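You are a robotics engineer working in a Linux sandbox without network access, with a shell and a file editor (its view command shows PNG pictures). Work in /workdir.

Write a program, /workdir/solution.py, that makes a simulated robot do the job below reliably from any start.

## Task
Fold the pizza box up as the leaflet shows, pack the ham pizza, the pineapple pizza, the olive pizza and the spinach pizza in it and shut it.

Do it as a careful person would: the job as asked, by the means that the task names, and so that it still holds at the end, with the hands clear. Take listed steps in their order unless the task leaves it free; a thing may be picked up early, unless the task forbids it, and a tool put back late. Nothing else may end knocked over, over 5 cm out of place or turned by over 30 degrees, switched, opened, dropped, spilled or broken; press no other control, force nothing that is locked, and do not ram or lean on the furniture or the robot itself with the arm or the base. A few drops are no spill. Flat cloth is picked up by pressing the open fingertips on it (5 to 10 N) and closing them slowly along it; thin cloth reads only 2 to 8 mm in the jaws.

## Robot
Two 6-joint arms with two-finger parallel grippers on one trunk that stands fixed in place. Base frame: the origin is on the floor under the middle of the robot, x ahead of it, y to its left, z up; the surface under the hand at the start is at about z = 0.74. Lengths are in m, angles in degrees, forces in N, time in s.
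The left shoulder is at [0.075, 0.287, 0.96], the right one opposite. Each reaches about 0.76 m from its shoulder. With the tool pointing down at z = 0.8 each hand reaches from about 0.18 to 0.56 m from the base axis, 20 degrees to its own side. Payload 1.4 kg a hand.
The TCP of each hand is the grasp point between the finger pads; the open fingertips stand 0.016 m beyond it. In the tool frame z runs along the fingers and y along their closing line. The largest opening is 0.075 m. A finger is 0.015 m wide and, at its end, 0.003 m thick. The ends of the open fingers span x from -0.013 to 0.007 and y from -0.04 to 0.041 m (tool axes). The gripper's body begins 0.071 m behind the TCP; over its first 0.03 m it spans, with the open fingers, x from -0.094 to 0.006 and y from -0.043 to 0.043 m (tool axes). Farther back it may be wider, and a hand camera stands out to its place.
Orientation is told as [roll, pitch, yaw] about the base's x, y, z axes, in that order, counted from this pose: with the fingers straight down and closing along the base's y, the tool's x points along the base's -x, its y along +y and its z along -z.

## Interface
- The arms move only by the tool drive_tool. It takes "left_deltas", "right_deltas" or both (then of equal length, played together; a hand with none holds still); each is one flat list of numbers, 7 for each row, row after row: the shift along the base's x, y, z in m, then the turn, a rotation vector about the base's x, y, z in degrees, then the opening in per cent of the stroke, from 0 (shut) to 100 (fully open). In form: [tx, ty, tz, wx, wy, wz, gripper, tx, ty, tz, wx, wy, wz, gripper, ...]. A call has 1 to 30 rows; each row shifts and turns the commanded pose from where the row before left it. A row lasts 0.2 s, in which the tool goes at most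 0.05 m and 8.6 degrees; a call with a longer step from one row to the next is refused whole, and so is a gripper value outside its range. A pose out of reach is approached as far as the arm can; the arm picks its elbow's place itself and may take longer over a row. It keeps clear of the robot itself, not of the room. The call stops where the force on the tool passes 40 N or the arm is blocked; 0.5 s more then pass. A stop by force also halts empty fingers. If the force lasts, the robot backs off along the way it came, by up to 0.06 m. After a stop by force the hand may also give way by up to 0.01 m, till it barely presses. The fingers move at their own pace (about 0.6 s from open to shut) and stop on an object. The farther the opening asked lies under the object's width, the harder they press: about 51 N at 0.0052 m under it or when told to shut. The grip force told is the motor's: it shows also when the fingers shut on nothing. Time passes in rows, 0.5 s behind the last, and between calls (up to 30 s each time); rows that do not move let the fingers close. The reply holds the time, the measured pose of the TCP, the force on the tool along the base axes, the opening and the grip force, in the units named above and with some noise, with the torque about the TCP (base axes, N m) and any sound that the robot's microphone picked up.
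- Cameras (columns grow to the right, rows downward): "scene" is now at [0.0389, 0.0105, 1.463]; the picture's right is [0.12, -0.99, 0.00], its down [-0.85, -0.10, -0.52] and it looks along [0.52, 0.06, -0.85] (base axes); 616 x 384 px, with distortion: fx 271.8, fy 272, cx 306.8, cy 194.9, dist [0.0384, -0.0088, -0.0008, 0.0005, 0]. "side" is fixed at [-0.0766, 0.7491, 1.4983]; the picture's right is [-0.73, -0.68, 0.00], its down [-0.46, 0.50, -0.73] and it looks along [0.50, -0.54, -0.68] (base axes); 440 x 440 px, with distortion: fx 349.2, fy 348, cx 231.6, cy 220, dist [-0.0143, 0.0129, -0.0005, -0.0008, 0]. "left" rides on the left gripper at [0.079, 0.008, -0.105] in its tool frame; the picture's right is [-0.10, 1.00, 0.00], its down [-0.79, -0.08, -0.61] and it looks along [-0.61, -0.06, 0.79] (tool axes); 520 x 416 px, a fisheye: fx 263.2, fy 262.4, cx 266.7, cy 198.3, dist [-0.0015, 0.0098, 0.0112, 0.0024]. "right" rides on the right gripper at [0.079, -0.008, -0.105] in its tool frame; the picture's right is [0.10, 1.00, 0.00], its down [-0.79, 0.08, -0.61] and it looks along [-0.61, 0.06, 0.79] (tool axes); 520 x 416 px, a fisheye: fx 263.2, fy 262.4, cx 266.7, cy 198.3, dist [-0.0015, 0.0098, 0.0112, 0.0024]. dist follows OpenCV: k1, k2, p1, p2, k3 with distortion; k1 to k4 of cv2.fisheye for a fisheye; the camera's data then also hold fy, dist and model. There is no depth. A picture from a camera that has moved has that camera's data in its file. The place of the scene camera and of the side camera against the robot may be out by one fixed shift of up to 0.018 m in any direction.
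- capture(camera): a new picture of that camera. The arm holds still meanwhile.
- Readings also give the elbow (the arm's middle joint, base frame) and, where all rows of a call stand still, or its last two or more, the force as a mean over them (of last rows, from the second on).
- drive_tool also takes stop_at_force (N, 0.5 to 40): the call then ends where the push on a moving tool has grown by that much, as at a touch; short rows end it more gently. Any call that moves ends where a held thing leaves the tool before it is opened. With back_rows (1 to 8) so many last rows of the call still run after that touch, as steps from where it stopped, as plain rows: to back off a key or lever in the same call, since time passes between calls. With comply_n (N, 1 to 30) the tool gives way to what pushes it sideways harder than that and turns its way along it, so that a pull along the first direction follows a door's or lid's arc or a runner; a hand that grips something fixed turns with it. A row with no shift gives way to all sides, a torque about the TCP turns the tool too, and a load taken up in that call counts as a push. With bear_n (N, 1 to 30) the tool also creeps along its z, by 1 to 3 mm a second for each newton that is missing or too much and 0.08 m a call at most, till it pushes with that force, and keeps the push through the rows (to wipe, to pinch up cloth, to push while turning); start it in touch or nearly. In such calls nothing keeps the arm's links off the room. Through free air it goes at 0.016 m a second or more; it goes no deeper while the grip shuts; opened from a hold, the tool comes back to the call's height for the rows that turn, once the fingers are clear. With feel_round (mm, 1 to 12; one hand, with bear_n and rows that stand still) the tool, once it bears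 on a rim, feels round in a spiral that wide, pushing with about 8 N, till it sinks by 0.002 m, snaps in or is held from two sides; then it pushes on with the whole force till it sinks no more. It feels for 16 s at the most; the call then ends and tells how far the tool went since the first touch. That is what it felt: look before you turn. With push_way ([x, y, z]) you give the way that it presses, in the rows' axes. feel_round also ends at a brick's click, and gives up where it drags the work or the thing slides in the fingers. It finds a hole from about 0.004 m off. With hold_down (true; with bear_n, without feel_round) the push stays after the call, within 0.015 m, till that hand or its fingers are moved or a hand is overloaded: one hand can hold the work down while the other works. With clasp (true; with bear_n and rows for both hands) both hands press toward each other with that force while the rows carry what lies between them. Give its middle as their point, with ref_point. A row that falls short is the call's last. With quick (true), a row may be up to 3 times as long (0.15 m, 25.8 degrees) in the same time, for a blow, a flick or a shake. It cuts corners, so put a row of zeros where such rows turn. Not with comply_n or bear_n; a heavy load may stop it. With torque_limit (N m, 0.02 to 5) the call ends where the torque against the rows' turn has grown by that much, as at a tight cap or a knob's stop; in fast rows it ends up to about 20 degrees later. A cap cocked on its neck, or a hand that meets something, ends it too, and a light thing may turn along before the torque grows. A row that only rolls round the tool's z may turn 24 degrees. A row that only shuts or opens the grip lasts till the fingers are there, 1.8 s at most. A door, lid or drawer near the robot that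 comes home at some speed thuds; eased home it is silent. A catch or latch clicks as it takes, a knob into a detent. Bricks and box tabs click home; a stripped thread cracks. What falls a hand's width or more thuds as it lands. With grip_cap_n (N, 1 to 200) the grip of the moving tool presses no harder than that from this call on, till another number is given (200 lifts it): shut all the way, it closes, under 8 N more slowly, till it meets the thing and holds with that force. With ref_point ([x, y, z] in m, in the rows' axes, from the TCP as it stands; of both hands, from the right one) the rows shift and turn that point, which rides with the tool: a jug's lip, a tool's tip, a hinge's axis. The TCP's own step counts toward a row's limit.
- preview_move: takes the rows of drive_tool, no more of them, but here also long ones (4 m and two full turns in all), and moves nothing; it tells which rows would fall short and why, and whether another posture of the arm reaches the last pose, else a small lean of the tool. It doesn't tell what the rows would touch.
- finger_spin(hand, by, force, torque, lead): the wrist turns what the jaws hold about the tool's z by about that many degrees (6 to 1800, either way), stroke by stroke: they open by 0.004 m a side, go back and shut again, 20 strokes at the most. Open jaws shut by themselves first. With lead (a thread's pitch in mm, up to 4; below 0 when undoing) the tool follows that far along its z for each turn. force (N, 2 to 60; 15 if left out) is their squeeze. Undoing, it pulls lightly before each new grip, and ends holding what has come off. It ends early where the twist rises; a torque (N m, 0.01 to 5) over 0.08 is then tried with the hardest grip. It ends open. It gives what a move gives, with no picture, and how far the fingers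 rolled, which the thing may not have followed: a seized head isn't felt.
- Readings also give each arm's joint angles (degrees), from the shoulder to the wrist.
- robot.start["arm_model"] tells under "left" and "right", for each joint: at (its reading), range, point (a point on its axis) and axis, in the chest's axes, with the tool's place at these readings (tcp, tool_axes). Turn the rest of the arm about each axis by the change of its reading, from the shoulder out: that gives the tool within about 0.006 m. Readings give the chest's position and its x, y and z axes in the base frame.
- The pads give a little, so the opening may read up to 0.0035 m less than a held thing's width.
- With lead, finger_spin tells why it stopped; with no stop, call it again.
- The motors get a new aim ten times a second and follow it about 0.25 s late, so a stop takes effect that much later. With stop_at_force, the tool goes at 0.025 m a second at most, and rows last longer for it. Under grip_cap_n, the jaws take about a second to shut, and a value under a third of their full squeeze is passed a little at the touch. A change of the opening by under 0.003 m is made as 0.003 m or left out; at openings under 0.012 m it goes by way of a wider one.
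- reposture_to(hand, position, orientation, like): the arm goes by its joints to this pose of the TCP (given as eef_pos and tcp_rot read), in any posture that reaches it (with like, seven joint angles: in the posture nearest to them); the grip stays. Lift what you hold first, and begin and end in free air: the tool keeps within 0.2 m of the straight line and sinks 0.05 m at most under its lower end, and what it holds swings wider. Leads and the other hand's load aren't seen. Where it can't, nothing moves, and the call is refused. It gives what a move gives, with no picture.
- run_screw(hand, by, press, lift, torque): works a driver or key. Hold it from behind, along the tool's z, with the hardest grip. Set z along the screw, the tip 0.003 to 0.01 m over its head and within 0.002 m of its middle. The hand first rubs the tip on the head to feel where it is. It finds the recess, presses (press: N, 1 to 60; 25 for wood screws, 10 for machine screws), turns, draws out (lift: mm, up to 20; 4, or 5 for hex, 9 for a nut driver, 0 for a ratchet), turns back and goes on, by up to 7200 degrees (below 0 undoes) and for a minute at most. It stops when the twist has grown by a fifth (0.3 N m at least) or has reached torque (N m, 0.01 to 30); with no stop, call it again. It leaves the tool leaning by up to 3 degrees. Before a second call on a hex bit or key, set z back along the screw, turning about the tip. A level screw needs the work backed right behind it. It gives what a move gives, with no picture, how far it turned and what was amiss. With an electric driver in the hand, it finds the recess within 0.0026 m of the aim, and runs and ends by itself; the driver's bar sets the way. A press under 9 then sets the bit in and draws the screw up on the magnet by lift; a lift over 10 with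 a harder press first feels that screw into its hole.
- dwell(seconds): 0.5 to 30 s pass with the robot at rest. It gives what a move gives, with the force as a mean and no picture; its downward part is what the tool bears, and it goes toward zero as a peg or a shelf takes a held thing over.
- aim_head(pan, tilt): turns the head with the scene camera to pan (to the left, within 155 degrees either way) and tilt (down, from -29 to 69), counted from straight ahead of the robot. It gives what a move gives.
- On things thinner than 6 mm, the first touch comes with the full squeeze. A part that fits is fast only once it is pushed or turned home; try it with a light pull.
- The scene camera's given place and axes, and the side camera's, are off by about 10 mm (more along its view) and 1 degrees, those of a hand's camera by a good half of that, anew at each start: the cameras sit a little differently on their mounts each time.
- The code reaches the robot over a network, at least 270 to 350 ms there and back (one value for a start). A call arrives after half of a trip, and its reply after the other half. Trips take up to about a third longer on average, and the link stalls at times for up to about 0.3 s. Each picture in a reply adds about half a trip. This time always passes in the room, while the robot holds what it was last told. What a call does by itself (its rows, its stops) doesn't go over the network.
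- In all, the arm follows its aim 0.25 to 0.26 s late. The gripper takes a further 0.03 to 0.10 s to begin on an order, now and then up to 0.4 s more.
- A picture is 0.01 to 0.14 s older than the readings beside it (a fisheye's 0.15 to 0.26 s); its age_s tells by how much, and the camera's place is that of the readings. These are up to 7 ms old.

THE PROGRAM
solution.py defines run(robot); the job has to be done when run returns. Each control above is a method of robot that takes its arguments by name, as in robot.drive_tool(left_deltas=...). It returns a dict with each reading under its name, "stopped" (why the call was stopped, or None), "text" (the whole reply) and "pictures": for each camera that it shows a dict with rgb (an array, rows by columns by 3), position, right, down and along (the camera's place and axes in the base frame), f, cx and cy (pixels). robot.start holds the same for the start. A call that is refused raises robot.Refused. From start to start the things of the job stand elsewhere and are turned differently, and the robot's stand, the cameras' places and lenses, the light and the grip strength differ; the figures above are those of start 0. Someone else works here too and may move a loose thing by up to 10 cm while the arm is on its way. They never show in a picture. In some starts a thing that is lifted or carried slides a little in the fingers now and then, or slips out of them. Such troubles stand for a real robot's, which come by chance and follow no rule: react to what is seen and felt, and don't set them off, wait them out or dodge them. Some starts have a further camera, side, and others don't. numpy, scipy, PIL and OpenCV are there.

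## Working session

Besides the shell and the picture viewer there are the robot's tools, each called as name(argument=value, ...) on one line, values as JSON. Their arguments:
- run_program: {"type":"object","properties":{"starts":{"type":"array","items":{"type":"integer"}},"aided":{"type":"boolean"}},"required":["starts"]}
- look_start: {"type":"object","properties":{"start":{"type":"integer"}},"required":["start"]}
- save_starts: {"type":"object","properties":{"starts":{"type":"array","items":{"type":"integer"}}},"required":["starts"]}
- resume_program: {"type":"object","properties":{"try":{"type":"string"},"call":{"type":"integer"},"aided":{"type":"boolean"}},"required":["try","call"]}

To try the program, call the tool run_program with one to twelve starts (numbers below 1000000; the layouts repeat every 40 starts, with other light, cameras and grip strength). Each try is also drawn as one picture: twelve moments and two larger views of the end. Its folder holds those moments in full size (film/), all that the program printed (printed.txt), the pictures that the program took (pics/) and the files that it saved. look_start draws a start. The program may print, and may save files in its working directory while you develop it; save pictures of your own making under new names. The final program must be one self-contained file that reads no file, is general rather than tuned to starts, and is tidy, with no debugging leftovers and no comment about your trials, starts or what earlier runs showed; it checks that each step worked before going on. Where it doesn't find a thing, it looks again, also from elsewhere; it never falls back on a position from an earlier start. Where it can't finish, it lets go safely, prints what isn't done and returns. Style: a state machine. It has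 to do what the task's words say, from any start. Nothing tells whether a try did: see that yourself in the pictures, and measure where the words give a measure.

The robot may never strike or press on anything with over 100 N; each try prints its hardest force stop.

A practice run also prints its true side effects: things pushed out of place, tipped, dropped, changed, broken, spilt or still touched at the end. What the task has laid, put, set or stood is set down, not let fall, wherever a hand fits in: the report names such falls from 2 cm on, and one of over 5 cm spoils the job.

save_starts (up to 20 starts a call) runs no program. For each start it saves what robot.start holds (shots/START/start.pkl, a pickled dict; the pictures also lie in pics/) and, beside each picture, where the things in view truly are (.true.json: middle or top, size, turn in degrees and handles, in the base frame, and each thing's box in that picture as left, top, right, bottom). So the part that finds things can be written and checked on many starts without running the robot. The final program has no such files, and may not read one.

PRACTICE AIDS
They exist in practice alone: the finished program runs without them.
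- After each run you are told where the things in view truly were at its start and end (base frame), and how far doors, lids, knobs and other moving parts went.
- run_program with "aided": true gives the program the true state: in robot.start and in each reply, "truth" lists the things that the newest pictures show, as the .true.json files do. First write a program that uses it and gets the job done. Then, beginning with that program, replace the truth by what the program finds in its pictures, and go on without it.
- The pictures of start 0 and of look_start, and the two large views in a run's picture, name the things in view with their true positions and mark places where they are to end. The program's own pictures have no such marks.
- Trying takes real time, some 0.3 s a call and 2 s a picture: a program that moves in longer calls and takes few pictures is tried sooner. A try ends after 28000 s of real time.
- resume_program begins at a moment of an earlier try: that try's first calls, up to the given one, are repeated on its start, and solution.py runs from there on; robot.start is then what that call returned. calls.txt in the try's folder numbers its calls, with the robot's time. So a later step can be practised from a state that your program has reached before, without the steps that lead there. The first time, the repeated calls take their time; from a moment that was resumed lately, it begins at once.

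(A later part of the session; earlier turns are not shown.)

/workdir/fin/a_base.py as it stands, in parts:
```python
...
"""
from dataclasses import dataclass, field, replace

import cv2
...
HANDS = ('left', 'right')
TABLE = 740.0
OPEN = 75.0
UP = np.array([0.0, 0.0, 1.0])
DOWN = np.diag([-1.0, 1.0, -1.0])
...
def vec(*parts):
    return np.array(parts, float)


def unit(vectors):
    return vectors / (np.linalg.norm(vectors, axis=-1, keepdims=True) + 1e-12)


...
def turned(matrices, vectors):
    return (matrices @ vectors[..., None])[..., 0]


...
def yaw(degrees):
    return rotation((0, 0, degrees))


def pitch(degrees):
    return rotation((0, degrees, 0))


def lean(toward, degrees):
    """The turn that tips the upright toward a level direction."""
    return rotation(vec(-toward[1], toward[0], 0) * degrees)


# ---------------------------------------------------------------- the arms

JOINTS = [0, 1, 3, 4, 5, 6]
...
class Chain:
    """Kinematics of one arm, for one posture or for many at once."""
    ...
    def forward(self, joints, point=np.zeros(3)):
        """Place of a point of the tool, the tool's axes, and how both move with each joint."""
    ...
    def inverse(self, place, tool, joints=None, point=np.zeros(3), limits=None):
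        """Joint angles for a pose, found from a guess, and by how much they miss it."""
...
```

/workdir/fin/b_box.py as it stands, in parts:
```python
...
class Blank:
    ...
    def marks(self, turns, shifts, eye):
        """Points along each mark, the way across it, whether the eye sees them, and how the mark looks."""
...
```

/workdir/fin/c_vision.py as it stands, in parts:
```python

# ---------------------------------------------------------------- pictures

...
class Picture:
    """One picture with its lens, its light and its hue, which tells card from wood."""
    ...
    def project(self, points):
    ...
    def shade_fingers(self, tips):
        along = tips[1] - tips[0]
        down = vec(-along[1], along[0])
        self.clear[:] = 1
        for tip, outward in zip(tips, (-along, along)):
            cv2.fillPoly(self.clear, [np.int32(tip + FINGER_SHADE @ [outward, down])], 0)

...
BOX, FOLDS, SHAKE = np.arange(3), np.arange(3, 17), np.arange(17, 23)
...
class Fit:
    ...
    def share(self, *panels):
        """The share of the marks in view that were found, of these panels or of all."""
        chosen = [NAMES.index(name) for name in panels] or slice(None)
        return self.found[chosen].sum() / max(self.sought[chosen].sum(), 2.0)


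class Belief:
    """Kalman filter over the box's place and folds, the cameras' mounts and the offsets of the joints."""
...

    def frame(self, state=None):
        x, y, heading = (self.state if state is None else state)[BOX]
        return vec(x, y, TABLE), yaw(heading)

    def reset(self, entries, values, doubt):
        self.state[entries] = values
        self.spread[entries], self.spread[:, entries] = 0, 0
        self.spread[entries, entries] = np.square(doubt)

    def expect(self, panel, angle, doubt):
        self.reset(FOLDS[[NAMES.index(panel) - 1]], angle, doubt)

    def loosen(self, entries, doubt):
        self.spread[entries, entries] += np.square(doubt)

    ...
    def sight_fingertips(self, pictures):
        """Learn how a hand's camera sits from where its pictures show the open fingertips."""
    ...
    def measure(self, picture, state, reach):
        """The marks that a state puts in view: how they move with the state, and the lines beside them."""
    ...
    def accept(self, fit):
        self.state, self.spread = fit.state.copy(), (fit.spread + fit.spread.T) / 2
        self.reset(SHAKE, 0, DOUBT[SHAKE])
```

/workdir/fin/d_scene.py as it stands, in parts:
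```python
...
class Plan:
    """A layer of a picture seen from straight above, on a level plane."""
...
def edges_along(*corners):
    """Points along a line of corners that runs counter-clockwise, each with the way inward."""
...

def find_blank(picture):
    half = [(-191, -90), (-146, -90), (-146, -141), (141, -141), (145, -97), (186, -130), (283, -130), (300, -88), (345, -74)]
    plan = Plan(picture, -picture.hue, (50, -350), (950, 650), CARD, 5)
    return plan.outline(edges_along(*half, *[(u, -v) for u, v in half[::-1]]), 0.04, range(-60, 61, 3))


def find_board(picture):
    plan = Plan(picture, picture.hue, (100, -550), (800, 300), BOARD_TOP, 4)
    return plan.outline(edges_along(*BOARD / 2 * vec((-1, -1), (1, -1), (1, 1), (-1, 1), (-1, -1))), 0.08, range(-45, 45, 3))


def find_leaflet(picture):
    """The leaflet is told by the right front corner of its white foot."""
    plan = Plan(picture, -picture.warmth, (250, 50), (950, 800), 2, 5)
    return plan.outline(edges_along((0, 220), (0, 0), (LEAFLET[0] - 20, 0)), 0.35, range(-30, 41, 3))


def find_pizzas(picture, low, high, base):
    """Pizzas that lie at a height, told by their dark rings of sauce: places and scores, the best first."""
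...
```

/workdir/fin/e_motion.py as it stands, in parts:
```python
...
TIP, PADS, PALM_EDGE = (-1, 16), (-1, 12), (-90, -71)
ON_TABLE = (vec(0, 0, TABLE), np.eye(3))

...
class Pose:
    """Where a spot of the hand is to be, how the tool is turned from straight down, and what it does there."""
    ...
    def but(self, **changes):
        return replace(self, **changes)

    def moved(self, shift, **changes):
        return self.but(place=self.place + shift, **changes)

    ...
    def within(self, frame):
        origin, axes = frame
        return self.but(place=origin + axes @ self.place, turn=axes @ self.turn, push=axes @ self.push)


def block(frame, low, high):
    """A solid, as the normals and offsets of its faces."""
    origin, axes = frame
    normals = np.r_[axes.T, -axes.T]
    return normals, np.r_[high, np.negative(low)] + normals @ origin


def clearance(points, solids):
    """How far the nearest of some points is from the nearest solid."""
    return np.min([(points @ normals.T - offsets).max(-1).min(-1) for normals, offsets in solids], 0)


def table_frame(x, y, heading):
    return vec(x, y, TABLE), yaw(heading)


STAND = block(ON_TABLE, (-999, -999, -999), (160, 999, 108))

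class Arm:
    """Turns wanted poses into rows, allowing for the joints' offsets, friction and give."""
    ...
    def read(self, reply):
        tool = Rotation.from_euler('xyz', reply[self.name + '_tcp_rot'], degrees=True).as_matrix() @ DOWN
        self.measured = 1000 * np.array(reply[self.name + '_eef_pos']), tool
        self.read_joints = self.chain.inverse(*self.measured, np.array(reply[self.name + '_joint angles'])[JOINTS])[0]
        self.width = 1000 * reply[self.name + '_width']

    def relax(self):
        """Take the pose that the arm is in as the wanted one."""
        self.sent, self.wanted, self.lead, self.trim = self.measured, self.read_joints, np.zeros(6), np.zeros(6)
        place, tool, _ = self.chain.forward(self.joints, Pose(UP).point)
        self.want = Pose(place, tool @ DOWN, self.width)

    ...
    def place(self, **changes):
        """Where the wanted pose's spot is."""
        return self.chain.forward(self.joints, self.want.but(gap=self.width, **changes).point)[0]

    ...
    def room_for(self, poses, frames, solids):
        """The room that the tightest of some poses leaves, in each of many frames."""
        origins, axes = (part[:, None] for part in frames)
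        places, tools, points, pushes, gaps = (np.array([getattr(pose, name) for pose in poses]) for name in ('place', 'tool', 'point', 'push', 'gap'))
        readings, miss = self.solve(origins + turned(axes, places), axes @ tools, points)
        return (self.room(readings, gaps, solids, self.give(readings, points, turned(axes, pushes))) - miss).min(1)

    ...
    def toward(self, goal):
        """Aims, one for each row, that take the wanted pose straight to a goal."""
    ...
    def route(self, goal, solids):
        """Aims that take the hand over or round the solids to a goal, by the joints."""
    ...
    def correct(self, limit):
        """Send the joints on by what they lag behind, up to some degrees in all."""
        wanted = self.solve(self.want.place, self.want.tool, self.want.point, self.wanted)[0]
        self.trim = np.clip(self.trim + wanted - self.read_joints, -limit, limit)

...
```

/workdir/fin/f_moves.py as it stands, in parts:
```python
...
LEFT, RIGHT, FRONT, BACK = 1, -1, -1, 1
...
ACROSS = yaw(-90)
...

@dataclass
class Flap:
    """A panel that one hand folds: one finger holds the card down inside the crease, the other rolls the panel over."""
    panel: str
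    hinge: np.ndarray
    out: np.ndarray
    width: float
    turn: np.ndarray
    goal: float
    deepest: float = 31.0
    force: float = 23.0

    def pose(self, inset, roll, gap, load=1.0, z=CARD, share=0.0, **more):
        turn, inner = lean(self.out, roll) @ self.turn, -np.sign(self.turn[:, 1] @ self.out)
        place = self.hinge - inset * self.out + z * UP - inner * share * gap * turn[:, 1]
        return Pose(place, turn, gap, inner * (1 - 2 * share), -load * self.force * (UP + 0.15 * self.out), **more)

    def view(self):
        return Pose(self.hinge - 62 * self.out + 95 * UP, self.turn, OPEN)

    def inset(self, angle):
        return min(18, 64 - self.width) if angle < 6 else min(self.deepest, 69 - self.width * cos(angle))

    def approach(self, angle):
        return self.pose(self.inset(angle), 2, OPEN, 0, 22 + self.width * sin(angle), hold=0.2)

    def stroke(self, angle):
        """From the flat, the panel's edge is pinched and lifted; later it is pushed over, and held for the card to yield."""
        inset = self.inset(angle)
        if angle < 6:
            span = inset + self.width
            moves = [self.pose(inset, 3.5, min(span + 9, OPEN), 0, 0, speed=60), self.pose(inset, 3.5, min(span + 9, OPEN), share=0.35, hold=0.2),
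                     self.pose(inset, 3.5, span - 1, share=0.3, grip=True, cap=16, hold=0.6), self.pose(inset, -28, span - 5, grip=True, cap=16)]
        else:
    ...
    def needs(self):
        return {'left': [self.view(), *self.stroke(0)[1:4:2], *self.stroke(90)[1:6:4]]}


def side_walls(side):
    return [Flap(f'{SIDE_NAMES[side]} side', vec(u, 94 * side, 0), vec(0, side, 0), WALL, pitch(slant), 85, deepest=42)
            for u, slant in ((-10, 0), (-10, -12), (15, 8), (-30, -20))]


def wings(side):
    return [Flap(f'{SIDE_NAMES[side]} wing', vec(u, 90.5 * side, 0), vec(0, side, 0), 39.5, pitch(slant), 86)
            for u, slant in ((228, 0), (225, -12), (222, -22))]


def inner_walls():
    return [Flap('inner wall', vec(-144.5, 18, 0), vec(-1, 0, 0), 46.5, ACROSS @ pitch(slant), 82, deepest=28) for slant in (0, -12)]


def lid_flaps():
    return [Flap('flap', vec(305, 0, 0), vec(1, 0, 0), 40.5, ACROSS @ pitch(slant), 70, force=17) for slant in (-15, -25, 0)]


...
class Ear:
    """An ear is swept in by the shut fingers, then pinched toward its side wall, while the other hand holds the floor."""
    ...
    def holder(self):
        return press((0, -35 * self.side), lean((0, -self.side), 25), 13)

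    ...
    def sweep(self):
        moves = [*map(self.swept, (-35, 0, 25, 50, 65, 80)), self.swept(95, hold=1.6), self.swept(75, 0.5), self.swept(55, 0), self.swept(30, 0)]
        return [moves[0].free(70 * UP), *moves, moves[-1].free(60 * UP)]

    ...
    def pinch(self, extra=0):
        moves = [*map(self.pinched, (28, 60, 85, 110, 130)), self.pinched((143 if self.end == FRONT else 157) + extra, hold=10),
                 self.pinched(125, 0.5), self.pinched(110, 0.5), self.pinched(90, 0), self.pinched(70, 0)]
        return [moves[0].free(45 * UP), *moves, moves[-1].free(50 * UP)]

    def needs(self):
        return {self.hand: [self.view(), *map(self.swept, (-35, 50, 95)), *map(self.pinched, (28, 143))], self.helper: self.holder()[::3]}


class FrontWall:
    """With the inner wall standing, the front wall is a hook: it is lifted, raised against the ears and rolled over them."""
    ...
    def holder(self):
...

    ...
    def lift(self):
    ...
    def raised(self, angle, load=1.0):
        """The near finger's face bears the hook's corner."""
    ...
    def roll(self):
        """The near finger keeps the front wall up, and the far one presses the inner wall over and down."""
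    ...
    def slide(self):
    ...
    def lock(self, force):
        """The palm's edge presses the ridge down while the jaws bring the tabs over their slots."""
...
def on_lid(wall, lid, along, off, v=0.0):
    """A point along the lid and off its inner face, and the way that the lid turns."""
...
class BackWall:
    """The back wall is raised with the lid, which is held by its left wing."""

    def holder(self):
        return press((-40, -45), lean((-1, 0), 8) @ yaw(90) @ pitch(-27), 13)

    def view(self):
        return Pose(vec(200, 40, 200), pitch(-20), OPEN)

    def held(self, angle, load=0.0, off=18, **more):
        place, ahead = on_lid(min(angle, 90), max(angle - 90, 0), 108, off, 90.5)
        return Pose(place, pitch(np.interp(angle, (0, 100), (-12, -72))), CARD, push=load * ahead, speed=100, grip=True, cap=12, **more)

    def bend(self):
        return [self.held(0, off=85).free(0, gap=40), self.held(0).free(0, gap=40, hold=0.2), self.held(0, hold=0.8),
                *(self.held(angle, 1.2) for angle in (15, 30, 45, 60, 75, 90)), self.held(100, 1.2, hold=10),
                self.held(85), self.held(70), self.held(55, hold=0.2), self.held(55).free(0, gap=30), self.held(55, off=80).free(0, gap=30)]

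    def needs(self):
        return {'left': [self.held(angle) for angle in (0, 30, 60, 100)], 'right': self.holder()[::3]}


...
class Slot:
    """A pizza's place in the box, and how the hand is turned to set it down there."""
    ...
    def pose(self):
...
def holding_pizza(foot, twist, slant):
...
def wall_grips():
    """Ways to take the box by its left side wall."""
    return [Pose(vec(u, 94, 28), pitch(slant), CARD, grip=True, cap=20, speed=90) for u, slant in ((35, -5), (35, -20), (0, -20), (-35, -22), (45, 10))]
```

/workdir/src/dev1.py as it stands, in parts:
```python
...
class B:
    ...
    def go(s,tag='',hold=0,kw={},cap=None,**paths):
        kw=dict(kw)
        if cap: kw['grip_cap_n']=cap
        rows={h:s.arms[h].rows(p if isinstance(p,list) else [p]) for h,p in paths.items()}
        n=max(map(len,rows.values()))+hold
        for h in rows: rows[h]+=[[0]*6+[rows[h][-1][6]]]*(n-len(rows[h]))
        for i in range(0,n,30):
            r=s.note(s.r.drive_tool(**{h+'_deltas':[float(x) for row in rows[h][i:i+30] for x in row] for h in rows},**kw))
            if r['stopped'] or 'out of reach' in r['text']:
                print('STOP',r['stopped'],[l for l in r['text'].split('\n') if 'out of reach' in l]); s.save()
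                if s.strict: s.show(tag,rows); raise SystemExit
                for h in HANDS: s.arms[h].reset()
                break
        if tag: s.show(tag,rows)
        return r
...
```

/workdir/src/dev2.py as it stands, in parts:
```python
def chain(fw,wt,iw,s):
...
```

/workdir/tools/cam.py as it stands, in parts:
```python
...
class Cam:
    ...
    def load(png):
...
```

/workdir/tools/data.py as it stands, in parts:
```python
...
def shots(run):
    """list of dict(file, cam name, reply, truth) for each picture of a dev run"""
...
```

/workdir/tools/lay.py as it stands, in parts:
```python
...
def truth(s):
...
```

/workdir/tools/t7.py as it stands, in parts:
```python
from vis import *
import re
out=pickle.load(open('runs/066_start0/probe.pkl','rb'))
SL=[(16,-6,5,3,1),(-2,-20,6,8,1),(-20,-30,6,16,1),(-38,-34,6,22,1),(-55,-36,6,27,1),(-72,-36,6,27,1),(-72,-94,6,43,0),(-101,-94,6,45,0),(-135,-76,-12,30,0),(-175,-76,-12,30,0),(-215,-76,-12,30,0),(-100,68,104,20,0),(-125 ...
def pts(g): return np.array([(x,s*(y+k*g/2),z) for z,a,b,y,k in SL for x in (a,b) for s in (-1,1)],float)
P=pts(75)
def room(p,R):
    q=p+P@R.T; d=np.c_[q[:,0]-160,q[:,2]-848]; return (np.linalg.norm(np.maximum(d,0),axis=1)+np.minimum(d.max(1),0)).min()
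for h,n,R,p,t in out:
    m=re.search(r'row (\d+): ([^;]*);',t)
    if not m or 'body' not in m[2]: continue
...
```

```bash
cd /workdir; python3 - <<'E'
import re
s=open('fin/a_base.py').read()
s=s.replace("from dataclasses import dataclass, field, replace\n","import re\nfrom collections import Counter\nfrom dataclasses import dataclass, field, replace\nfrom enum import Enum\nfrom itertools import groupby, product\n")
open('fin/a_base.py','w').write(s)
s=open('fin/d_scene.py').read()
a=s.index('def find_blank'); b=s.index('def find_board')
s=s[:a]+'''def find_box(picture, belief):
    """Where the silhouette of the box, as it is folded now, stands out from the wood."""
    origin, axes = belief.frame()
    mask = np.zeros((500, 500), np.uint8)
    for outline, turn, shift in zip(BLANK.outlines, *BLANK.pose(origin, axes, belief.state[FOLDS])):
        rays = outline @ turn.T + shift - picture.eye
        shadow = (picture.eye - rays * (picture.eye[2] - TABLE - CARD) / rays[:, 2:] - origin) @ axes
        cv2.fillConvexPoly(mask, np.int32(shadow[:, :2] / 2 + 200.5), 1)
    mask = cv2.morphologyEx(mask, cv2.MORPH_CLOSE, np.ones((5, 5), np.uint8))
    contour = max(cv2.findContours(mask, cv2.RETR_EXTERNAL, cv2.CHAIN_APPROX_SIMPLE)[0], key=len)
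    corners = 2.0 * (cv2.approxPolyDP(contour, 2.5, True)[::-1, 0] - 200)
    plan = Plan(picture, -picture.hue, (50, -350), (950, 650), CARD, 5)
    return plan.outline(edges_along(*corners, corners[0]), 0.04, range(-60, 61, 3))


'''+s[b:]
open('fin/d_scene.py','w').write(s)
s=open('fin/c_vision.py').read()
s=s.replace('''    def frame(self, state=None):
        x, y, heading = (self.state if state is None else state)[BOX]
        return vec(x, y, TABLE), yaw(heading)
''','''    def frame(self, state=None):
        return table_frame(*(self.state if state is None else state)[BOX])
''')
open('fin/c_vision.py','w').write(s)
s=open('fin/e_motion.py').read()
t='''def table_frame(x, y, heading):
    return vec(x, y, TABLE), yaw(heading)


'''
s=s.replace(t,''); open('fin/e_motion.py','w').write(s)
s=open('fin/a_base.py').read()
s=s.replace("# ---------------------------------------------------------------- the arms",t+"# ---------------------------------------------------------------- the arms")
open('fin/a_base.py','w').write(s)
E
cat > fin/g_worker.py <<'E'


# ---------------------------------------------------------------- acting, looking and planning

ENOUGH, PLENTY = 8.0, 20.0
PLACINGS = np.array(list(product(range(200, 461, 20), range(20, 341, 20), range(-30, 31, 10))), float)
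CAMERA_VIEWS = {
    'left': [((40, 30, 150), ACROSS @ pitch(8)), ((20, 0, 115), yaw(-45)), ((0, 0, 115), lean((0, -1), 30)), ((90, 0, 120), pitch(-10)),
             ((0, -20, 120), yaw(75) @ pitch(-5)), ((0, 0, 115), lean((0, 1), 30)), ((90, 0, 115), pitch(-25) @ ACROSS),
             ((-20, 0, 120), ACROSS @ pitch(-12)), ((0, -50, 130), pitch(-10))],
    'right': [((0, -70, 150), yaw(90) @ pitch(-5)), ((0, -50, 115), yaw(55) @ pitch(-15)), ((10, -50, 115), lean((0, -1), 25) @ pitch(-5)),
              ((-30, -60, 120), lean((0, -1), 25) @ yaw(125)), ((40, -80, 130), yaw(35) @ pitch(-24)), ((30, -30, 120), yaw(80) @ pitch(-25))]}


class Setback(Exception):
    """A step has failed; the hands are to be freed before it is tried again."""


def table_frames(placings):
    return np.c_[placings[:, :2], np.full(len(placings), TABLE)], Rotation.from_rotvec(np.outer(placings[:, 2], UP), degrees=True).as_matrix()


class Worker:
    """The robot with what it knows of the table."""

    def __init__(self, robot):
        self.robot, self.belief = robot, Belief()
        self.arms = {name: Arm(name, robot.start, self.belief) for name in HANDS}
        self.left, self.right = self.arms.values()
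        self.things, self.clicks = {}, 0

    def other(self, arm):
        return self.right if arm is self.left else self.left

    def send(self, arm, rows, cap):
        """One call of drive_tool; gives what cut it short, if anything did."""
        reply = self.robot.drive_tool(**{arm.name + '_deltas': rows.ravel().tolist()}, grip_cap_n=float(cap))
        for each in self.arms.values():
            each.read(reply)
        self.clicks += sum(line.count('click') for line in reply['text'].splitlines() if line.startswith('heard'))
        return reply['stopped'] or next((line for line in reply['text'].splitlines() if 'out of reach' in line), None)

    def drive(self, arm, aims, cap):
        """Card that leaves the jaws stops a call and slackens both arms; the move then goes on."""
        rows, owners = arm.rows(aims)
        for first in range(0, len(rows), 30):
            trouble = self.send(arm, rows[first:first + 30], cap)
            if trouble:
                for each in self.arms.values():
                    each.sent = each.measured
                if 'held thing' not in trouble:
                    raise Setback(trouble)
                helper = self.other(arm)
                if helper.want.push.any():
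                    self.drive(helper, [helper.last_aim], helper.want.cap)
                row = min(first + int(re.search(r'row (\d+)', trouble)[1]), len(rows))
                return self.drive(arm, aims[owners[row - 1]:], cap)

    def do(self, arm, poses, frame=None):
        """Go straight from pose to pose."""
        frame = frame or self.belief.frame()
        for cap, group in groupby(poses, lambda pose: pose.cap):
            self.drive(arm, [aim for pose in group for aim in arm.toward(pose.within(frame))], cap)

    def travel(self, arm, pose, frame=None):
        """Go through the air to a pose."""
        helper = self.other(arm)
        body = block(helper.chain.forward(helper.joints)[:2], (-94, -45, -215), (104, 45, -60))
        solids = [*self.things.values(), body, block(ON_TABLE, (-999, -999, -999), (999, 999, 0)), *self.box_solids() * bool(self.things)]
        self.drive(arm, arm.route(pose.within(frame or self.belief.frame()), solids), pose.cap)

    def perform(self, arm, poses, frame=None):
        """Travel to the first pose, take out the arm's lag at the second, and go on through the others."""
        self.travel(arm, poses[0], frame)
        self.do(arm, [poses[1].but(hold=max(poses[1].hold, 0.4))], frame)
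        arm.correct(1.5)
        self.do(arm, poses[2:], frame)

    def let_go(self, arm):
        """Stop pushing and draw the hand back along its fingers."""
        self.do(arm, [arm.want.free(0), arm.want.free(95 * arm.want.turn[:, 2])], IN_ROOM)

    def park(self, arm):
        rest = Pose(vec(240, 460 * arm.side, 240), gap=OPEN)
        if np.linalg.norm(arm.place() - rest.within(ON_TABLE).place) > 50:
            self.travel(arm, rest, ON_TABLE)

    def picture(self, arm=None):
        """A picture from a hand at rest or from the head, with its camera put where it is believed to be."""
        name = arm.name if arm else 'scene'
        if arm:
            self.drive(arm, [arm.last_aim], arm.want.cap)
        picture = Picture(name, self.robot.capture(camera=name)['pictures'][name], arm)
        self.belief.place(picture)
        if arm:
            picture.shade_fingers(picture.project(picture.tips))
        return picture

    def study(self, picture, panel=None, angles=(None,), moved=4):
        """Fit the box to a picture, trying each of the angles for one panel; gives the fit if it is good."""
        self.belief.loosen(FOLDS, np.where(np.abs(self.belief.state[FOLDS]) > 8, 1.5, 0.3))
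        for doubt in (moved, 22):
            self.belief.loosen(BOX, (doubt, doubt, doubt / 3))
            fits = []
            for angle in angles:
                if panel:
                    self.belief.expect(panel, angle, 6)
                fits.append(self.belief.fit(picture))
            best = max(fits, key=lambda fit: fit.score)
            if best.share() > 0.5:
                self.belief.accept(best)
                return best
        return None

    def look(self, arm, view, panel=None, angles=(None,), moved=4):
        """Find the box anew and measure a panel's angle, from a second place if the first doesn't show it."""
        for shift in (0, vec(20, -15 * arm.side, 35)):
            self.travel(arm, view.moved(shift, hold=0.2))
            fit = self.study(self.picture(arm), panel, angles, moved)
            if fit and (panel is None or fit.share(panel) > 0.45):
                return
        raise Setback(f'the {panel or "box"} is not where it should be')

    def calibrate(self, arm):
        """Learn the arm's offsets and its camera's mount from views of the box."""
        views = [Pose(vec(*place), turn, OPEN, hold=0.4) for place, turn in CAMERA_VIEWS[arm.name]]
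        rooms = [min(self.room({arm.name: [view]})[0], 25) for view in views]
        pictures = []
        for k in sorted(np.argsort(np.negative(rooms), kind='stable')[:len(views) * 2 // 3]):
            self.travel(arm, views[k])
            pictures.append(self.picture(arm))
        self.belief.sight_fingertips(pictures)
        if sum(self.study(picture, moved=0) is None for picture in pictures) > 1:
            raise Setback(f'the {arm.name} camera does not show the box')

    def box_solids(self, panels=NAMES):
        turns, shifts, _, _ = BLANK.pose(np.zeros(3), np.eye(3), self.belief.state[FOLDS])
        shapes = [BLANK.outlines[k] @ turns[k].T + shifts[k] for k in map(NAMES.index, panels)]
        return [block(self.belief.frame(), corners.min(0) - 99 * UP, corners.max(0)) for corners in shapes]

    def room(self, needs, placings=None, solids=()):
        """The room that the arms have for their poses, with the box where it is or at other placings."""
        frames = table_frames(self.belief.state[None, BOX] if placings is None else placings)
        return np.min([self.arms[hand].room_for(poses, frames, [*self.things.values(), *solids]) for hand, poses in needs.items()], 0)

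    def box_room(self, placings):
        turns, shifts, _, _ = BLANK.pose(np.zeros(3), np.eye(3), self.belief.state[FOLDS])
        points = turned(turns[BLANK.panel], BLANK.points[:, 3]) + shifts[BLANK.panel]
        origins, axes = table_frames(placings)
        return clearance(origins[:, None] + points @ np.swapaxes(axes, 1, 2), self.things.values())

    def best_placing(self, ways, later):
        """Where to take the box for the most room now and at the next steps: the room, the placing and the grip for it."""
        here = self.belief.state[BOX]
        free = np.min([self.box_room(here + share * (PLACINGS - here)) + slack for share, slack in ((0.25, 14), (0.5, 10), (0.75, 5), (1, 0))], 0)
        placings, free = PLACINGS[free > 0], free[free > 0]
        grips = wall_grips()
        lid = self.box_solids(('lid', 'left wing', 'flap'))
        handles = [np.minimum(self.room({'left': [grip]}, placings), self.room({'left': [grip]}, solids=lid)) + 6 for grip in grips]
        now, *then = (np.max([self.room(way.needs(), placings) for way in step], 0) for step in (ways, *later))
        room = np.min([now, free + 6, np.max(handles, 0)], 0)
        scores = np.minimum(room, PLENTY) + 2 * np.minimum(room - ENOUGH, 0) - np.abs(placings - here) @ (0.01, 0.01, 0.06)
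        k = np.argmax(scores + sum(0.6 * np.clip(each, 0, 14) for each in then))
        return room[k], placings[k], grips[np.argmax(np.minimum(handles, PLENTY)[:, k])]

    def arrange(self, ways, later=()):
        """The way to do a step that leaves the arms room; the box is moved first where none does."""
        room = max(self.room(way.needs())[0] for way in ways)
        if room < ENOUGH and self.belief['left side'] > 60:
            better, placing, grip = self.best_placing(ways, later)
            if better > room + 4:
                self.carry(placing, grip)
        return max(ways, key=lambda way: min(self.room(way.needs())[0], PLENTY))

    def carry(self, placing, grip):
        """Slide the box to another place by its left side wall."""
        view = grip.free(vec(0, -30, 85), gap=OPEN)
        self.park(self.right)
        self.look(self.left, view)
        self.perform(self.left, [grip.free(55 * UP, gap=40), grip.free(0, gap=40), grip.but(hold=0.8)])
        self.do(self.left, [grip.but(hold=0.4), grip.free(0, gap=26), grip.free(65 * UP, gap=26)], table_frame(*placing))
        self.belief.reset(BOX, placing, 0)
        self.look(self.left, view, moved=10)
E
sed -i 's/^ON_TABLE = (vec(0, 0, TABLE), np.eye(3))/IN_ROOM, ON_TABLE = (np.zeros(3), np.eye(3)), table_frame(0, 0, 0)/' fin/e_motion.py
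cat > tools/vis.py <<'E'
import sys; sys.path.insert(0,'/workdir/tools')
from data import *
import types
for f in sorted(glob.glob('/workdir/fin/[a-h]_*.py')): exec(compile(open(f).read(),f,'exec'))
TN={'left lid wing':'left wing','right lid wing':'right wing','lid flap':'flap'}
def truth_state(T):
    t=T['pizza box']; T={TN.get(k,k):v for k,v in T.items()}
    return np.r_[1000*np.array(t['centre'][:2]),(t['yaw']+90+180)%360-180,[T[n]['now'] if n in T else 0 for n in NAMES[1:]]]
def chains(run):
    st=pickle.load(open(f'/workdir/runs/{run}/log.pkl','rb'))[0][0]
    return {h:Chain(st['arm_model'][h],np.array(st['chest position'])) for h in HANDS}
def picture(s,ch):
    d=json.load(open(s['file'][:-4]+'.json')); d['rgb']=cv2.imread(s['file'])[:,:,::-1].copy(); h=s['cam']; arm=None
    if h in HANDS:
        r=s['reply']; tool=Rotation.from_euler('xyz',r[h+'_tcp_rot'],degrees=True).as_matrix()@DOWN
        arm=types.SimpleNamespace(chain=ch[h],read_joints=ch[h].inverse(1000*np.array(r[h+'_eef_pos']),tool,np.array(r[h+'_joint angles'])[JOINTS])[0])
    return Picture(h,d,arm)
def draw(b,pic,state,scale=1.5,gamma=1):
    m=b.measure(pic,state,8); o,A=b.frame(state); t,s,_,_=BLANK.pose(o,A,state[FOLDS]); P,ac,seen,wood,faint=BLANK.marks(t,s,pic.eye)
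    im=(pic.rgb[:,:,::-1]*(0.7+0.3*pic.clear[...,None])).astype(np.uint8); im=cv2.resize(im,None,fx=scale,fy=scale,interpolation=cv2.INTER_CUBIC)
    uv=(pic.project(P)+0.5)*scale-0.5
    for i in range(len(P)):
        for k in range(0,8,3):
            if seen[i,k]: cv2.circle(im,tuple(np.int32(np.clip(uv[i,k],-1e3,1e4)*4)),3,(255,0,0) if wood[i] else (0,160,0) if faint[i] else (255,0,255),-1,cv2.LINE_AA,2)
    return im
E
cat > tools/t9.py <<'E'
from vis import *
import lay,time
out={}
for s in range(40):
    st=pickle.load(open(f'shots/{s}/start.pkl','rb')); b=Belief(); b.reset(BOX,(370,170,0),(30,30,5))
    p=Picture('scene',st['pictures']['scene']); b.place(p); T=lay.truth(s); t=T['pizza box']
    t0=time.time(); box=find_box(p,b); t1=time.time(); bo=find_board(p); lf=find_leaflet(p)
    tb=np.r_[1000*np.array(t['centre'][:2]),(t['yaw']+270)%360-180]
    c=1000*np.mean([t['centre'] for n,t in T.items() if n.endswith(' pizza')],0)
    print(s,(box[0]-tb).round(),'%.2f %.1fs'%(box[1],t1-t0),(bo[0][:2]-c[:2]).round(),'%.2f'%bo[1],lf[0].round(),'%.2f'%lf[1],T.get('box leaflet',{}).get('centre'),T.get('box leaflet',{}).get('yaw'),T.get('small beech board',{}).get('yaw'),bo[0][2])
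E
python3 tools/t9.py
```

```text
Traceback (most recent call last):
  File "/workdir/tools/t9.py", line 7, in <module>
    t0=time.time(); box=find_box(p,b); t1=time.time(); bo=find_board(p); lf=find_leaflet(p)
                        ~~~~~~~~^^^^^
  File "/workdir/fin/d_scene.py", line 60, in find_box
    for outline, turn, shift in zip(BLANK.outlines, *BLANK.pose(origin, axes, belief.state[FOLDS])):
        ^^^^^^^^^^^^^^^^^^^^
ValueError: too many values to unpack (expected 3)
```

```bash
cd /workdir; sed -i 's/\*BLANK.pose(origin, axes, belief.state\[FOLDS\])):/*BLANK.pose(origin, axes, belief.state[FOLDS])[:2]):/' fin/d_scene.py; python3 tools/t9.py
```

```text
0 [17. 18. -1.] 0.42 2.1s [18.  9.] 0.75 [622. 345.  12.] 0.76 None None 70.0 -21.0
1 [20. -3.  0.] 0.68 2.1s [14.  0.] 0.62 [598. 405.  -3.] 0.58 None None 96.0 9.0
2 [-6. 12.  2.] 0.48 2.1s [-1.  4.] 0.70 [439. 410.   9.] 0.74 None None -173.0 3.0
3 [-1. -4.  2.] 0.65 2.0s [-9.  1.] 0.86 [624. 442.  39.] 0.56 None None None 3.0
4 [  4. -12.  -1.] 0.50 2.1s [ -1. -13.] 0.86 [575. 222.   9.] 0.79 None None -96.0 -3.0
5 [-13.   1.   0.] 0.44 2.1s [-18.  -2.] 0.79 [485. 535.  -6.] 0.67 None None -102.0 -9.0
6 [12.  3. -1.] 0.47 2.1s [ 2. -3.] 0.69 [560. 135.   3.] 0.66 None None -77.0 9.0
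7 [ 10. -25.   0.] 0.52 1.9s [ 12. -31.] 0.78 [508. 190.   3.] 0.61 None None None 42.0
8 [22. 10.  1.] 0.58 2.0s [26.  6.] 0.74 [503. 249.  18.] 0.94 None None -66.0 27.0
9 [-4. 10. -1.] 0.49 2.1s [-17.   2.] 0.68 [465. 192.   0.] 0.64 None None 3.0 0.0
10 [  4. -14.   0.] 0.53 2.1s [-3. -9.] 0.87 [510. 252.  -3.] 0.97 None None 91.0 3.0
11 [16.  8.  1.] 0.41 2.2s [2. 8.] 0.81 [592. 372.  -9.] 1.00 None None 92.0 3.0
12 [-2.  5. -1.] 0.62 2.3s [-8. -4.] 0.67 [573. 558.  12.] 0.71 None None 1.0 0.0
13 [ 1. -4.  1.] 0.48 2.3s [ -6. -13.] 0.76 [542. 345.  -6.] 1.00 None None -16.0 -12.0
14 [ 9. 13. -1.] 0.53 2.3s [ 2. 12.] 0.80 [560. 443.  36.] 0.55 None None -70.0 21.0
15 [ 6. 19. -1.] 0.42 2.3s [ 0. 13.] 0.73 [558. 580.   9.] 0.69 None None 98.0 9.0
16 [18. -6. -2.] 0.68 2.3s [20. -9.] 0.82 [586. 446.  39.] 0.56 None None -103.0 -12.0
17 [  2. -21.   2.] 0.51 2.3s [ -7. -22.] 0.71 [552. 260.  -6.] 0.62 None None -95.0 -3.0
18 [24.  8.  2.] 0.55 2.3s [ 21. -12.] 0.67 [424. 256.  -6.] 1.00 None None -2.0 0.0
19 [ 2. 16.  0.] 0.45 2.3s [-1. 10.] 0.74 [605. 550.  -3.] 0.67 None None None 15.0
20 [ 6. -7. -1.] 0.67 2.3s [  5. -22.] 0.75 [513. 362.   6.] 0.79 None None None 9.0
21 [-2.  3. -1.] 0.46 2.3s [-8.  6.] 0.74 [475. 292.   9.] 1.00 None None 121.0 30.0
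22 [30.  0. -3.] 0.45 1.9s [ -7. -13.] 0.81 [508. 552.   0.] 0.70 None None -180.0 0.0
23 [11. -9.  1.] 0.55 1.9s [  8. -14.] 0.79 [395. 410. -12.] 1.00 None None None 0.0
24 [12.  2.  2.] 0.41 1.9s [ 5. -6.] 0.85 [602. 308.  -9.] 1.00 None None None -33.0
25 [ 2.  8. -1.] 0.57 1.9s [-10.   6.] 0.83 [598. 380.   0.] 0.59 None None None 18.0
26 [18. -8.  1.] 0.63 1.9s [12. -8.] 0.81 [580. 370. -12.] 0.89 None None None 12.0
27 [0. 2. 0.] 0.65 1.9s [-3.  2.] 0.77 [577. 232.  21.] 0.59 None None -159.0 21.0
28 [12.  8.  0.] 0.73 1.9s [7. 4.] 0.66 [608. 348.   6.] 0.67 None None 79.0 -9.0
29 [ 3. 14.  0.] 0.48 1.9s [-2. 12.] 0.80 [535. 332. -15.] 0.97 None None -90.0 0.0
30 [17.  2.  0.] 0.44 2.1s [ 9. -2.] 0.83 [413. 366.  -9.] 1.00 None None -167.0 12.0
31 [-10.   4.  -1.] 0.53 2.1s [-15.  -0.] 0.78 [468. 302. -15.] 0.63 None None None -24.0
32 [-2. -3. -2.] 0.54 2.1s [-9. -8.] 0.79 [392. 375. -15.] 0.81 None None None 24.0
33 [14. -1.  0.] 0.60 2.2s [-2. -3.] 0.80 [561. 266.   3.] 0.65 None None 91.0 0.0
34 [-2. -8. -1.] 0.72 2.1s [-18. -16.] 0.69 [537. 162.  -3.] 0.63 None None -20.0 -24.0
35 [-6. -3.  0.] 0.58 2.1s [-14.   3.] 0.80 [558. 162.   0.] 0.57 None None -81.0 9.0
36 [4. 2. 2.] 0.48 2.2s [-8.  6.] 0.74 [485. 342.  15.] 1.00 None None -95.0 -6.0
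37 [22.  7.  0.] 0.52 2.1s [15.  1.] 0.67 [435. 288.  -9.] 1.00 None None -173.0 6.0
38 [12. 17.  0.] 0.43 2.1s [-6. 14.] 0.81 [562. 442. -12.] 1.00 None None None -12.0
39 [19.  1. -1.] 0.50 1.9s [ 11. -16.] 0.83 [520. 405. -15.] 1.00 None None -1.0 -3.0
```

```bash
cd /workdir; cat > fin/h_job.py <<'E'


# ---------------------------------------------------------------- the job

SLOT_PLACES = [(36, 36), (-32, 36), (36, -36), (-32, -36)]
ATTEMPTS = 4


class State(Enum):
    SURVEY = 'finding the blank, the pizzas and the leaflet'
    SIDES = 'raising the side walls'
    SECOND_HAND = 'sighting the right hand in'
    EARS = 'folding the ears in'
    INNER_WALL = 'creasing the inner wall'
    FRONT_WALL = 'raising the front wall and locking the inner wall over the ears'
    LID_EDGES = 'folding up the wings and the flap of the lid'
    BACK_WALL = 'raising the back wall'
    PACK = 'packing the pizzas'
    SHUT = 'shutting the lid'
    DONE = 'done'


def slots(u, v):
    return [Slot(u, v, twist, slant) for slant in (-24, -10) for twist in (35, 55)]


class Job(Worker):
    """The state machine: each state does its step, checks it and names the next state."""

    def __init__(self, robot):
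        super().__init__(robot)
        self.state, self.setbacks = State.SURVEY, Counter()
        self.board, self.packed = None, []

    def run(self):
        while self.state is not State.DONE:
            if self.setbacks[self.state] >= ATTEMPTS:
                states = list(State)
                print('Not done:', '; '.join(state.value for state in states[states.index(self.state):-1]) + '.')
                return
            self.step()
        print('The box is folded, packed and shut.')

    def step(self):
        try:
            if self.setbacks[self.state] and self.state is not State.SURVEY:
                self.find_things()
            self.state = getattr(self, self.state.name.lower())()
        except (Setback, self.robot.Refused) as setback:
            print(f'Setback in {self.state.value}: {setback}')
            self.setbacks[self.state] += 1
            self.free_hands()

    def free_hands(self):
        """Let go, rise and park; a hand that is stopped on the way tries again from where it is."""
        for arm, _ in product(self.arms.values(), range(3)):
            arm.relax()
            try:
                if arm.want.place[2] < TABLE + 150:
                    gap = min(arm.width + 20, OPEN) if arm.width > 1.5 else 0
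                    self.do(arm, [arm.want.but(gap=gap, hold=0.4), arm.want.free(90 * unit(arm.want.turn[:, 2] + UP), gap=gap)], IN_ROOM)
                self.park(arm)
            except (Setback, self.robot.Refused):
                continue

    def find_things(self):
        """Find the box, the board and the leaflet with the head, turned another way if need be."""
        for pan, tilt in ((18, 58), (5, 52), (30, 64)):
            self.robot.aim_head(pan=pan, tilt=tilt)
            self.robot.dwell(seconds=0.5)
            picture = self.picture()
            placing, score = find_box(picture, self.belief)
            if score > 0.35:
                self.belief.reset(BOX, placing, (12, 12, 3))
                self.belief.loosen(MOUNT['scene'], (1, 1, 1, 0.2, 0.2, 0.2))
                self.study(picture)
                if self.place_things(picture):
                    return picture
        raise Setback('the box, the board and the leaflet are not all in sight')

    def place_things(self, picture):
        self.belief.place(picture)
        (board, board_score), (leaflet, leaflet_score) = find_board(picture), find_leaflet(picture)
        if board_score > 0.45:
            self.board = table_frame(*board)
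            self.things['board'] = block(self.board, (-BOARD / 2, -BOARD / 2, -99), (BOARD / 2, BOARD / 2, BOARD_TOP))
            self.things['pizzas'] = block(self.board, (-74, -74, -99), (74, 74, BOARD_TOP + PIZZA_TOP))
        if leaflet_score > 0.7:
            origin, axes = table_frame(*leaflet)
            normals, offsets = self.things['leaflet'] = block((origin, axes), (0, 0, -99), LEAFLET)
            normals[3] = axes @ unit(vec(-1, 0, LEAFLET_SLOPE))
            offsets[3] = normals[3] @ origin
        return len(self.things) == 3

    def survey(self):
        self.belief.reset(np.arange(len(DOUBT)), 0, DOUBT)
        self.things = {}
        for arm in self.arms.values():
            self.park(arm)
        picture = self.find_things()
        self.calibrate(self.left)
        self.place_things(picture)
        return State.SIDES

    def fold(self, flaps, later=()):
        """Stroke a panel over until it stays at its angle."""
        flap, goal = self.arrange(flaps, later), flaps[0].goal
        self.look(self.left, flap.view(), flap.panel, range(0, 100, 12) if self.setbacks[self.state] else [self.belief[flap.panel]])
        for _ in range(8):
            angle = self.belief[flap.panel]
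            if angle >= goal:
                return
            if self.room(flap.needs())[0] < 0:
                flap = self.arrange(flaps, later)
            self.perform(self.left, [flap.approach(angle).free(30 * UP), flap.approach(angle), *flap.stroke(angle)])
            self.look(self.left, flap.view(), flap.panel, np.arange(max(angle - 6, 2), min(2 * angle + 65, 100), 11))
            goal -= 2 * (angle > flap.goal - 12)
        raise Setback(f'the {flap.panel} does not stay up')

    def sides(self):
        back_ears = [[Ear(side, BACK)] for side in (LEFT, RIGHT)]
        self.fold(side_walls(LEFT))
        self.fold(side_walls(RIGHT), back_ears)
        return State.SECOND_HAND

    def second_hand(self):
        self.arrange([Ear(RIGHT, BACK)], [[Ear(LEFT, BACK)]])
        self.park(self.left)
        self.calibrate(self.right)
        return State.EARS

    def ears(self):
        ears = [Ear(RIGHT, BACK), Ear(LEFT, BACK), Ear(RIGHT, FRONT), Ear(LEFT, FRONT)]
        steps = [[ear] for ear in ears] + [inner_walls(), [FrontWall()]]
        for k, ear in enumerate(ears):
            if self.belief[ear.panel] < ear.goal - 4:
                self.arrange([ear], steps[k + 1:k + 3])
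                self.fold_ear(ear)
        return State.INNER_WALL

    def fold_ear(self, ear):
        arm, helper = self.arms[ear.hand], self.arms[ear.helper]
        self.park(helper)
        self.look(arm, ear.view(), ear.panel, range(-18, 100, 12) if self.setbacks[self.state] else (-12, 0))
        self.perform(helper, ear.holder())
        for pinches in range(4):
            if self.belief[ear.panel] < 38:
                self.perform(arm, ear.sweep())
                self.look(arm, ear.view(), ear.panel, range(0, 80, 12))
            if self.belief[ear.panel] >= ear.goal - 2 * pinches:
                self.let_go(helper)
                return
            if self.belief[ear.panel] >= 38:
                self.perform(arm, ear.pinch(4 * pinches))
                self.look(arm, ear.view(), ear.panel, range(48, 110, 12))
        raise Setback(f'the {ear.panel} does not stay in')

    def inner_wall(self):
        self.park(self.right)
        self.fold(inner_walls(), [[FrontWall()]])
        return State.FRONT_WALL

    def front_wall(self):
        front, arm, helper = self.arrange([FrontWall()]), self.left, self.right
        self.look(arm, front.view())
        self.perform(helper, front.holder())
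        anchor = helper.place()

        def follow():
            """The held floor goes where the holding fingers go."""
            origin, axes = self.belief.frame()
            return origin + (helper.place() - anchor) * (1, 1, 0), axes

        if self.belief['front wall'] < 14:
            self.perform(arm, front.lift())
            self.belief.expect('front wall', 20, 5)
        angle = self.belief['front wall']
        entry = front.raised(angle, 0).moved(vec(-22, 0, 0), hold=0.2)
        if angle > 20:
            self.travel(arm, entry.free(70 * UP))
        self.do(arm, [entry])
        for pose in [front.raised(each) for each in (20, 35, 50, 65, 75, 84) if each > angle - 8] + front.roll():
            self.do(arm, [pose], follow())
            arm.correct(1.2)
        self.do(arm, [arm.want.but(grip=True, cap=40, hold=0.8)], IN_ROOM)
        if arm.width > 20:
            raise Setback('the inner wall has not rolled over')
        arm.trim[:] = 0
        self.do(arm, front.slide(), follow())
        frame, self.clicks = follow(), 0
        self.let_go(helper)
        self.park(helper)
        self.do(arm, front.lock(31), frame)
        self.do(arm, [arm.want.free(0, gap=12), arm.want.free(0, gap=40, hold=0.4), arm.want.free(95 * UP, gap=40)], IN_ROOM)
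        for panel, angle in (('front wall', 89), ('wall top', 88), ('inner wall', 91)):
            self.belief.expect(panel, angle, 1)
        self.look(arm, front.view(), moved=10)
        if not self.clicks:
            raise Setback('the tabs have not clicked into their slots')
        return State.LID_EDGES

    def lid_edges(self):
        steps = [wings(LEFT), wings(RIGHT), lid_flaps()]
        for k, flaps in enumerate(steps):
            self.fold(flaps, steps[k + 1:])
        return State.BACK_WALL

    def back_wall(self):
        back = self.arrange([BackWall()], [slots(*SLOT_PLACES[0]), slots(*SLOT_PLACES[-1])])
        self.look(self.left, back.view(), 'back wall', range(0, 50, 10) if self.setbacks[self.state] else [0])
        if self.belief['back wall'] < 15:
            self.perform(self.right, back.holder())
            self.perform(self.left, back.bend())
            self.let_go(self.right)
            self.park(self.right)
            self.belief.expect('lid', 1, 3)
            self.look(self.left, back.view(), 'back wall', range(0, 60, 8), moved=8)
        if self.belief['back wall'] < 15:
            raise Setback('the back wall has not risen')
        return State.PACK

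    def spot_pizzas(self, picture, middle, reach, base):
        return [place for place, score in find_pizzas(picture, middle[:2] - reach, middle[:2] + reach, base) if score > 0.47]

    def take_pizza(self, slant):
        """Pick the pizza that lies nearest to the box."""
        arm = self.right
        origin, axes = self.board
        for shift in (vec(0, 0, 150), vec(-60, 0, 130), vec(60, 40, 130), vec(0, -70, 130)):
            self.travel(arm, Pose(origin + shift + (25, 15, 0), yaw(35) @ pitch(-10), OPEN, hold=0.2), IN_ROOM)
            found = self.spot_pizzas(self.picture(arm), origin, 190, BOARD_TOP)
            if found:
                break
        else:
            raise Setback('no pizza is in sight')
        place = min(found, key=lambda place: np.linalg.norm(place - self.belief.state[BOX[:2]]))
        for _ in range(3):
            grips = [holding_pizza(vec(*place, BOARD_TOP), twist, slant) for twist in (35, 10, 60, -15, 85)]
            solids = [self.things['leaflet'], *self.box_solids()]
            grip = max(grips, key=lambda grip: min(arm.room_for([grip.but(gap=OPEN), grip.free(70 * UP)], table_frames(np.zeros((1, 3))), solids)[0], PLENTY))
            self.travel(arm, grip.free(65 * UP, gap=OPEN, hold=0.2), ON_TABLE)
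            found = self.spot_pizzas(self.picture(arm), place, 130, BOARD_TOP)
            if not found:
                raise Setback('the pizza is gone')
            old, place = place, min(found, key=lambda each: np.linalg.norm(each - place))
            if np.linalg.norm(place - old) < 20:
                break
        grip = holding_pizza(vec(*place, BOARD_TOP), 0, 0).but(turn=grip.turn)
        self.do(arm, [grip.free(28 * UP, gap=OPEN, hold=0.4)], ON_TABLE)
        arm.correct(1.5)
        self.do(arm, [grip.free(0, gap=OPEN, speed=50, hold=0.2), grip.but(hold=1.6), grip.moved(60 * UP, speed=100)], ON_TABLE)
        if not 30 < arm.width < 58:
            raise Setback('the pizza is not in the jaws')

    def pack(self):
        arm = self.right
        while len(self.packed) < 4:
            free = [place for place in SLOT_PLACES if all(np.linalg.norm(place - each) > 35 for each in self.packed)]
            slot = self.arrange(slots(*free[0]), [slots(*free[-1])])
            down, view = slot.pose(), slot.pose().free(100 * UP, gap=OPEN)
            self.park(self.left)
            if not self.packed:
                self.look(arm, view)
            self.take_pizza(slot.slant)
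            self.travel(arm, down.moved(68 * UP, speed=120))
            self.do(arm, [down.moved(50 * UP, hold=0.4)])
            arm.correct(1.5)
            self.do(arm, [down.moved(-3 * UP, speed=60, hold=0.4), down.free(0, gap=62, hold=0.6), down.free(70 * UP, gap=62), view.but(hold=0.2)])
            picture = self.picture(arm)
            self.study(picture)
            origin, axes = self.belief.frame()
            for place in self.spot_pizzas(picture, origin, 110, CARD):
                place = (place - origin[:2]) @ axes[:2, :2]
                if np.abs(place).max() < 75 and all(np.linalg.norm(place - each) > 40 for each in self.packed):
                    self.packed.append(place)
                    break
            else:
                raise Setback('the pizza does not lie in the box')
        return State.SHUT

    def shut(self):
        arm = self.left
        self.park(self.right)
        for _ in range(3):
            rest = self.belief['back wall'], self.belief['lid']
            lid = self.arrange([Lid(slant, *rest) for slant in (-12, -25)])
            self.look(arm, lid.view())
            lid = Lid(lid.slant, self.belief['back wall'], self.belief['lid'])
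            self.perform(arm, lid.draw())
            self.belief.expect('back wall', 90, 1)
            self.study(self.picture(arm), 'lid', (34, 42, 50), moved=15)
            self.do(arm, lid.tuck())
            self.do(arm, [arm.want.free(0), arm.want.free(110 * UP)], IN_ROOM)
            self.look(arm, Pose(vec(20, 0, 170), ACROSS, OPEN), 'lid', range(10, 95, 10), moved=10)
            if self.belief['back wall'] + self.belief['lid'] > 172:
                self.park(arm)
                return State.DONE
        raise Setback('the lid does not stay shut')


def run(robot):
    Job(robot).run()
E
python3 - <<'E'
s=open('/workdir/fin/f_moves.py').read()
a=s.index('@dataclass\nclass Lid'); b=s.index('@dataclass\nclass Slot')
s=s[:a]+'''@dataclass
class Lid:
    """The far finger hooks the lid's end and draws it over; then the near finger tucks the flap in."""
    slant: float
    wall: float
    lid: float

    def hooked(self, wall, load=1.0):
        corner, ahead = on_lid(wall, self.lid, 168, -2)
        return Pose(corner - 18 * UP, FrontWall.turn(0, self.slant), OPEN, 1, load * ahead, speed=100)

    def pressed(self, angle, tilt=0, gap=OPEN, force=1.5, hold=0.0):
        place, ahead = on_lid(90, angle - 90, np.interp(angle, (90, 130), (148, 120)), -3)
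        return Pose(place, FrontWall.turn(tilt, self.slant), gap, 1, force * ahead, speed=80, hold=hold)

    def view(self):
        return self.hooked(self.wall).free(vec(0, 0, 75))

    def draw(self):
        hook = self.hooked(self.wall)
        moves = [hook.free(vec(20, 0, 45)), hook.free(vec(20, 0, 0)), hook, *(self.hooked(wall) for wall in (60, 75) if wall > self.wall + 5)]
        return moves + [self.pressed(angle) for angle in (100, 115) if angle > max(self.wall, 75) + self.lid + 10] + [self.pressed(130, hold=0.2)]

    def tuck(self):
        return [self.pressed(140, 5), self.pressed(150, 10, hold=0.2), self.pressed(158, 19, 64), self.pressed(160, 19, 56, hold=0.4),
                self.pressed(168, 23, 54, hold=0.4), self.pressed(172, 18, 54, hold=0.4), self.pressed(173, 14, 62), self.pressed(175, 5, hold=0.4),
                self.pressed(180, force=4, hold=0.4), self.pressed(180, force=8, hold=8)]

    def needs(self):
        return {'left': self.draw()[1:] + self.tuck()[3:6]}


'''+s[b:]
open('/workdir/fin/f_moves.py','w').write(s)
E
cat > tools/t10.py <<'E'
from vis import *
import lay,time
L={}
for run in CAL:
    S=shots(run); ch=chains(run); p=picture(S[0],ch); b=Belief(); b.place(p); box=find_box(p,b); s=int(run.split('start')[1])
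    L[s]=find_leaflet(p)[0]
    print(s,(box[0]-truth_state(S[0]['T'])[:3]).round(),'%.2f'%box[1],L[s].round())
out={}
for s in range(40):
    st=pickle.load(open(f'shots/{s}/start.pkl','rb')); b=Belief()
    p=Picture('scene',st['pictures']['scene']); b.place(p); T=lay.truth(s); t=T['pizza box']
    tb=np.r_[1000*np.array(t['centre'][:2]),(t['yaw']+270)%360-180]
    bo=find_board(p)[0]; bo[:2]=1000*np.mean([t['centre'] for n,t in T.items() if n.endswith(' pizza')],0)[:2]
    lf,sc=find_leaflet(p)
    if s in L: lf,sc=L[s],1
    out[s]=dict(box=tb,board=bo,leaflet=lf,sure=sc>0.88)
pickle.dump(out,open('tmp/layouts.pkl','wb')); print([s for s in out if out[s]['sure']])
E
python3 tools/t10.py
```

```text
0 [20. 18. -1.] 0.46 [622. 345.  12.]
4 [  2. -11.  -1.] 0.72 [573. 219.   9.]
7 [  7. -20.   0.] 0.64 [590. 352.   6.]
10 [  0. -15.   0.] 0.71 [508. 255.  -3.]
14 [14. 11.  2.] 0.65 [565. 290. -12.]
17 [  2. -14.  -1.] 0.67 [498. 378.  15.]
20 [ 8. -7. -1.] 0.69 [500. 435.   0.]
22 [12. -2. -3.] 0.47 [498. 386.  -3.]
26 [19. -8.  1.] 0.79 [582. 368. -12.]
29 [10. 17.  0.] 0.63 [531. 340. -18.]
33 [ 9. -3.  0.] 0.69 [565. 412.  -9.]
38 [ 7. 17.  0.] 0.56 [568. 438.  -9.]
[0, 4, 7, 8, 10, 11, 13, 14, 17, 18, 20, 21, 22, 23, 24, 26, 29, 30, 33, 36, 37, 38, 39]
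```

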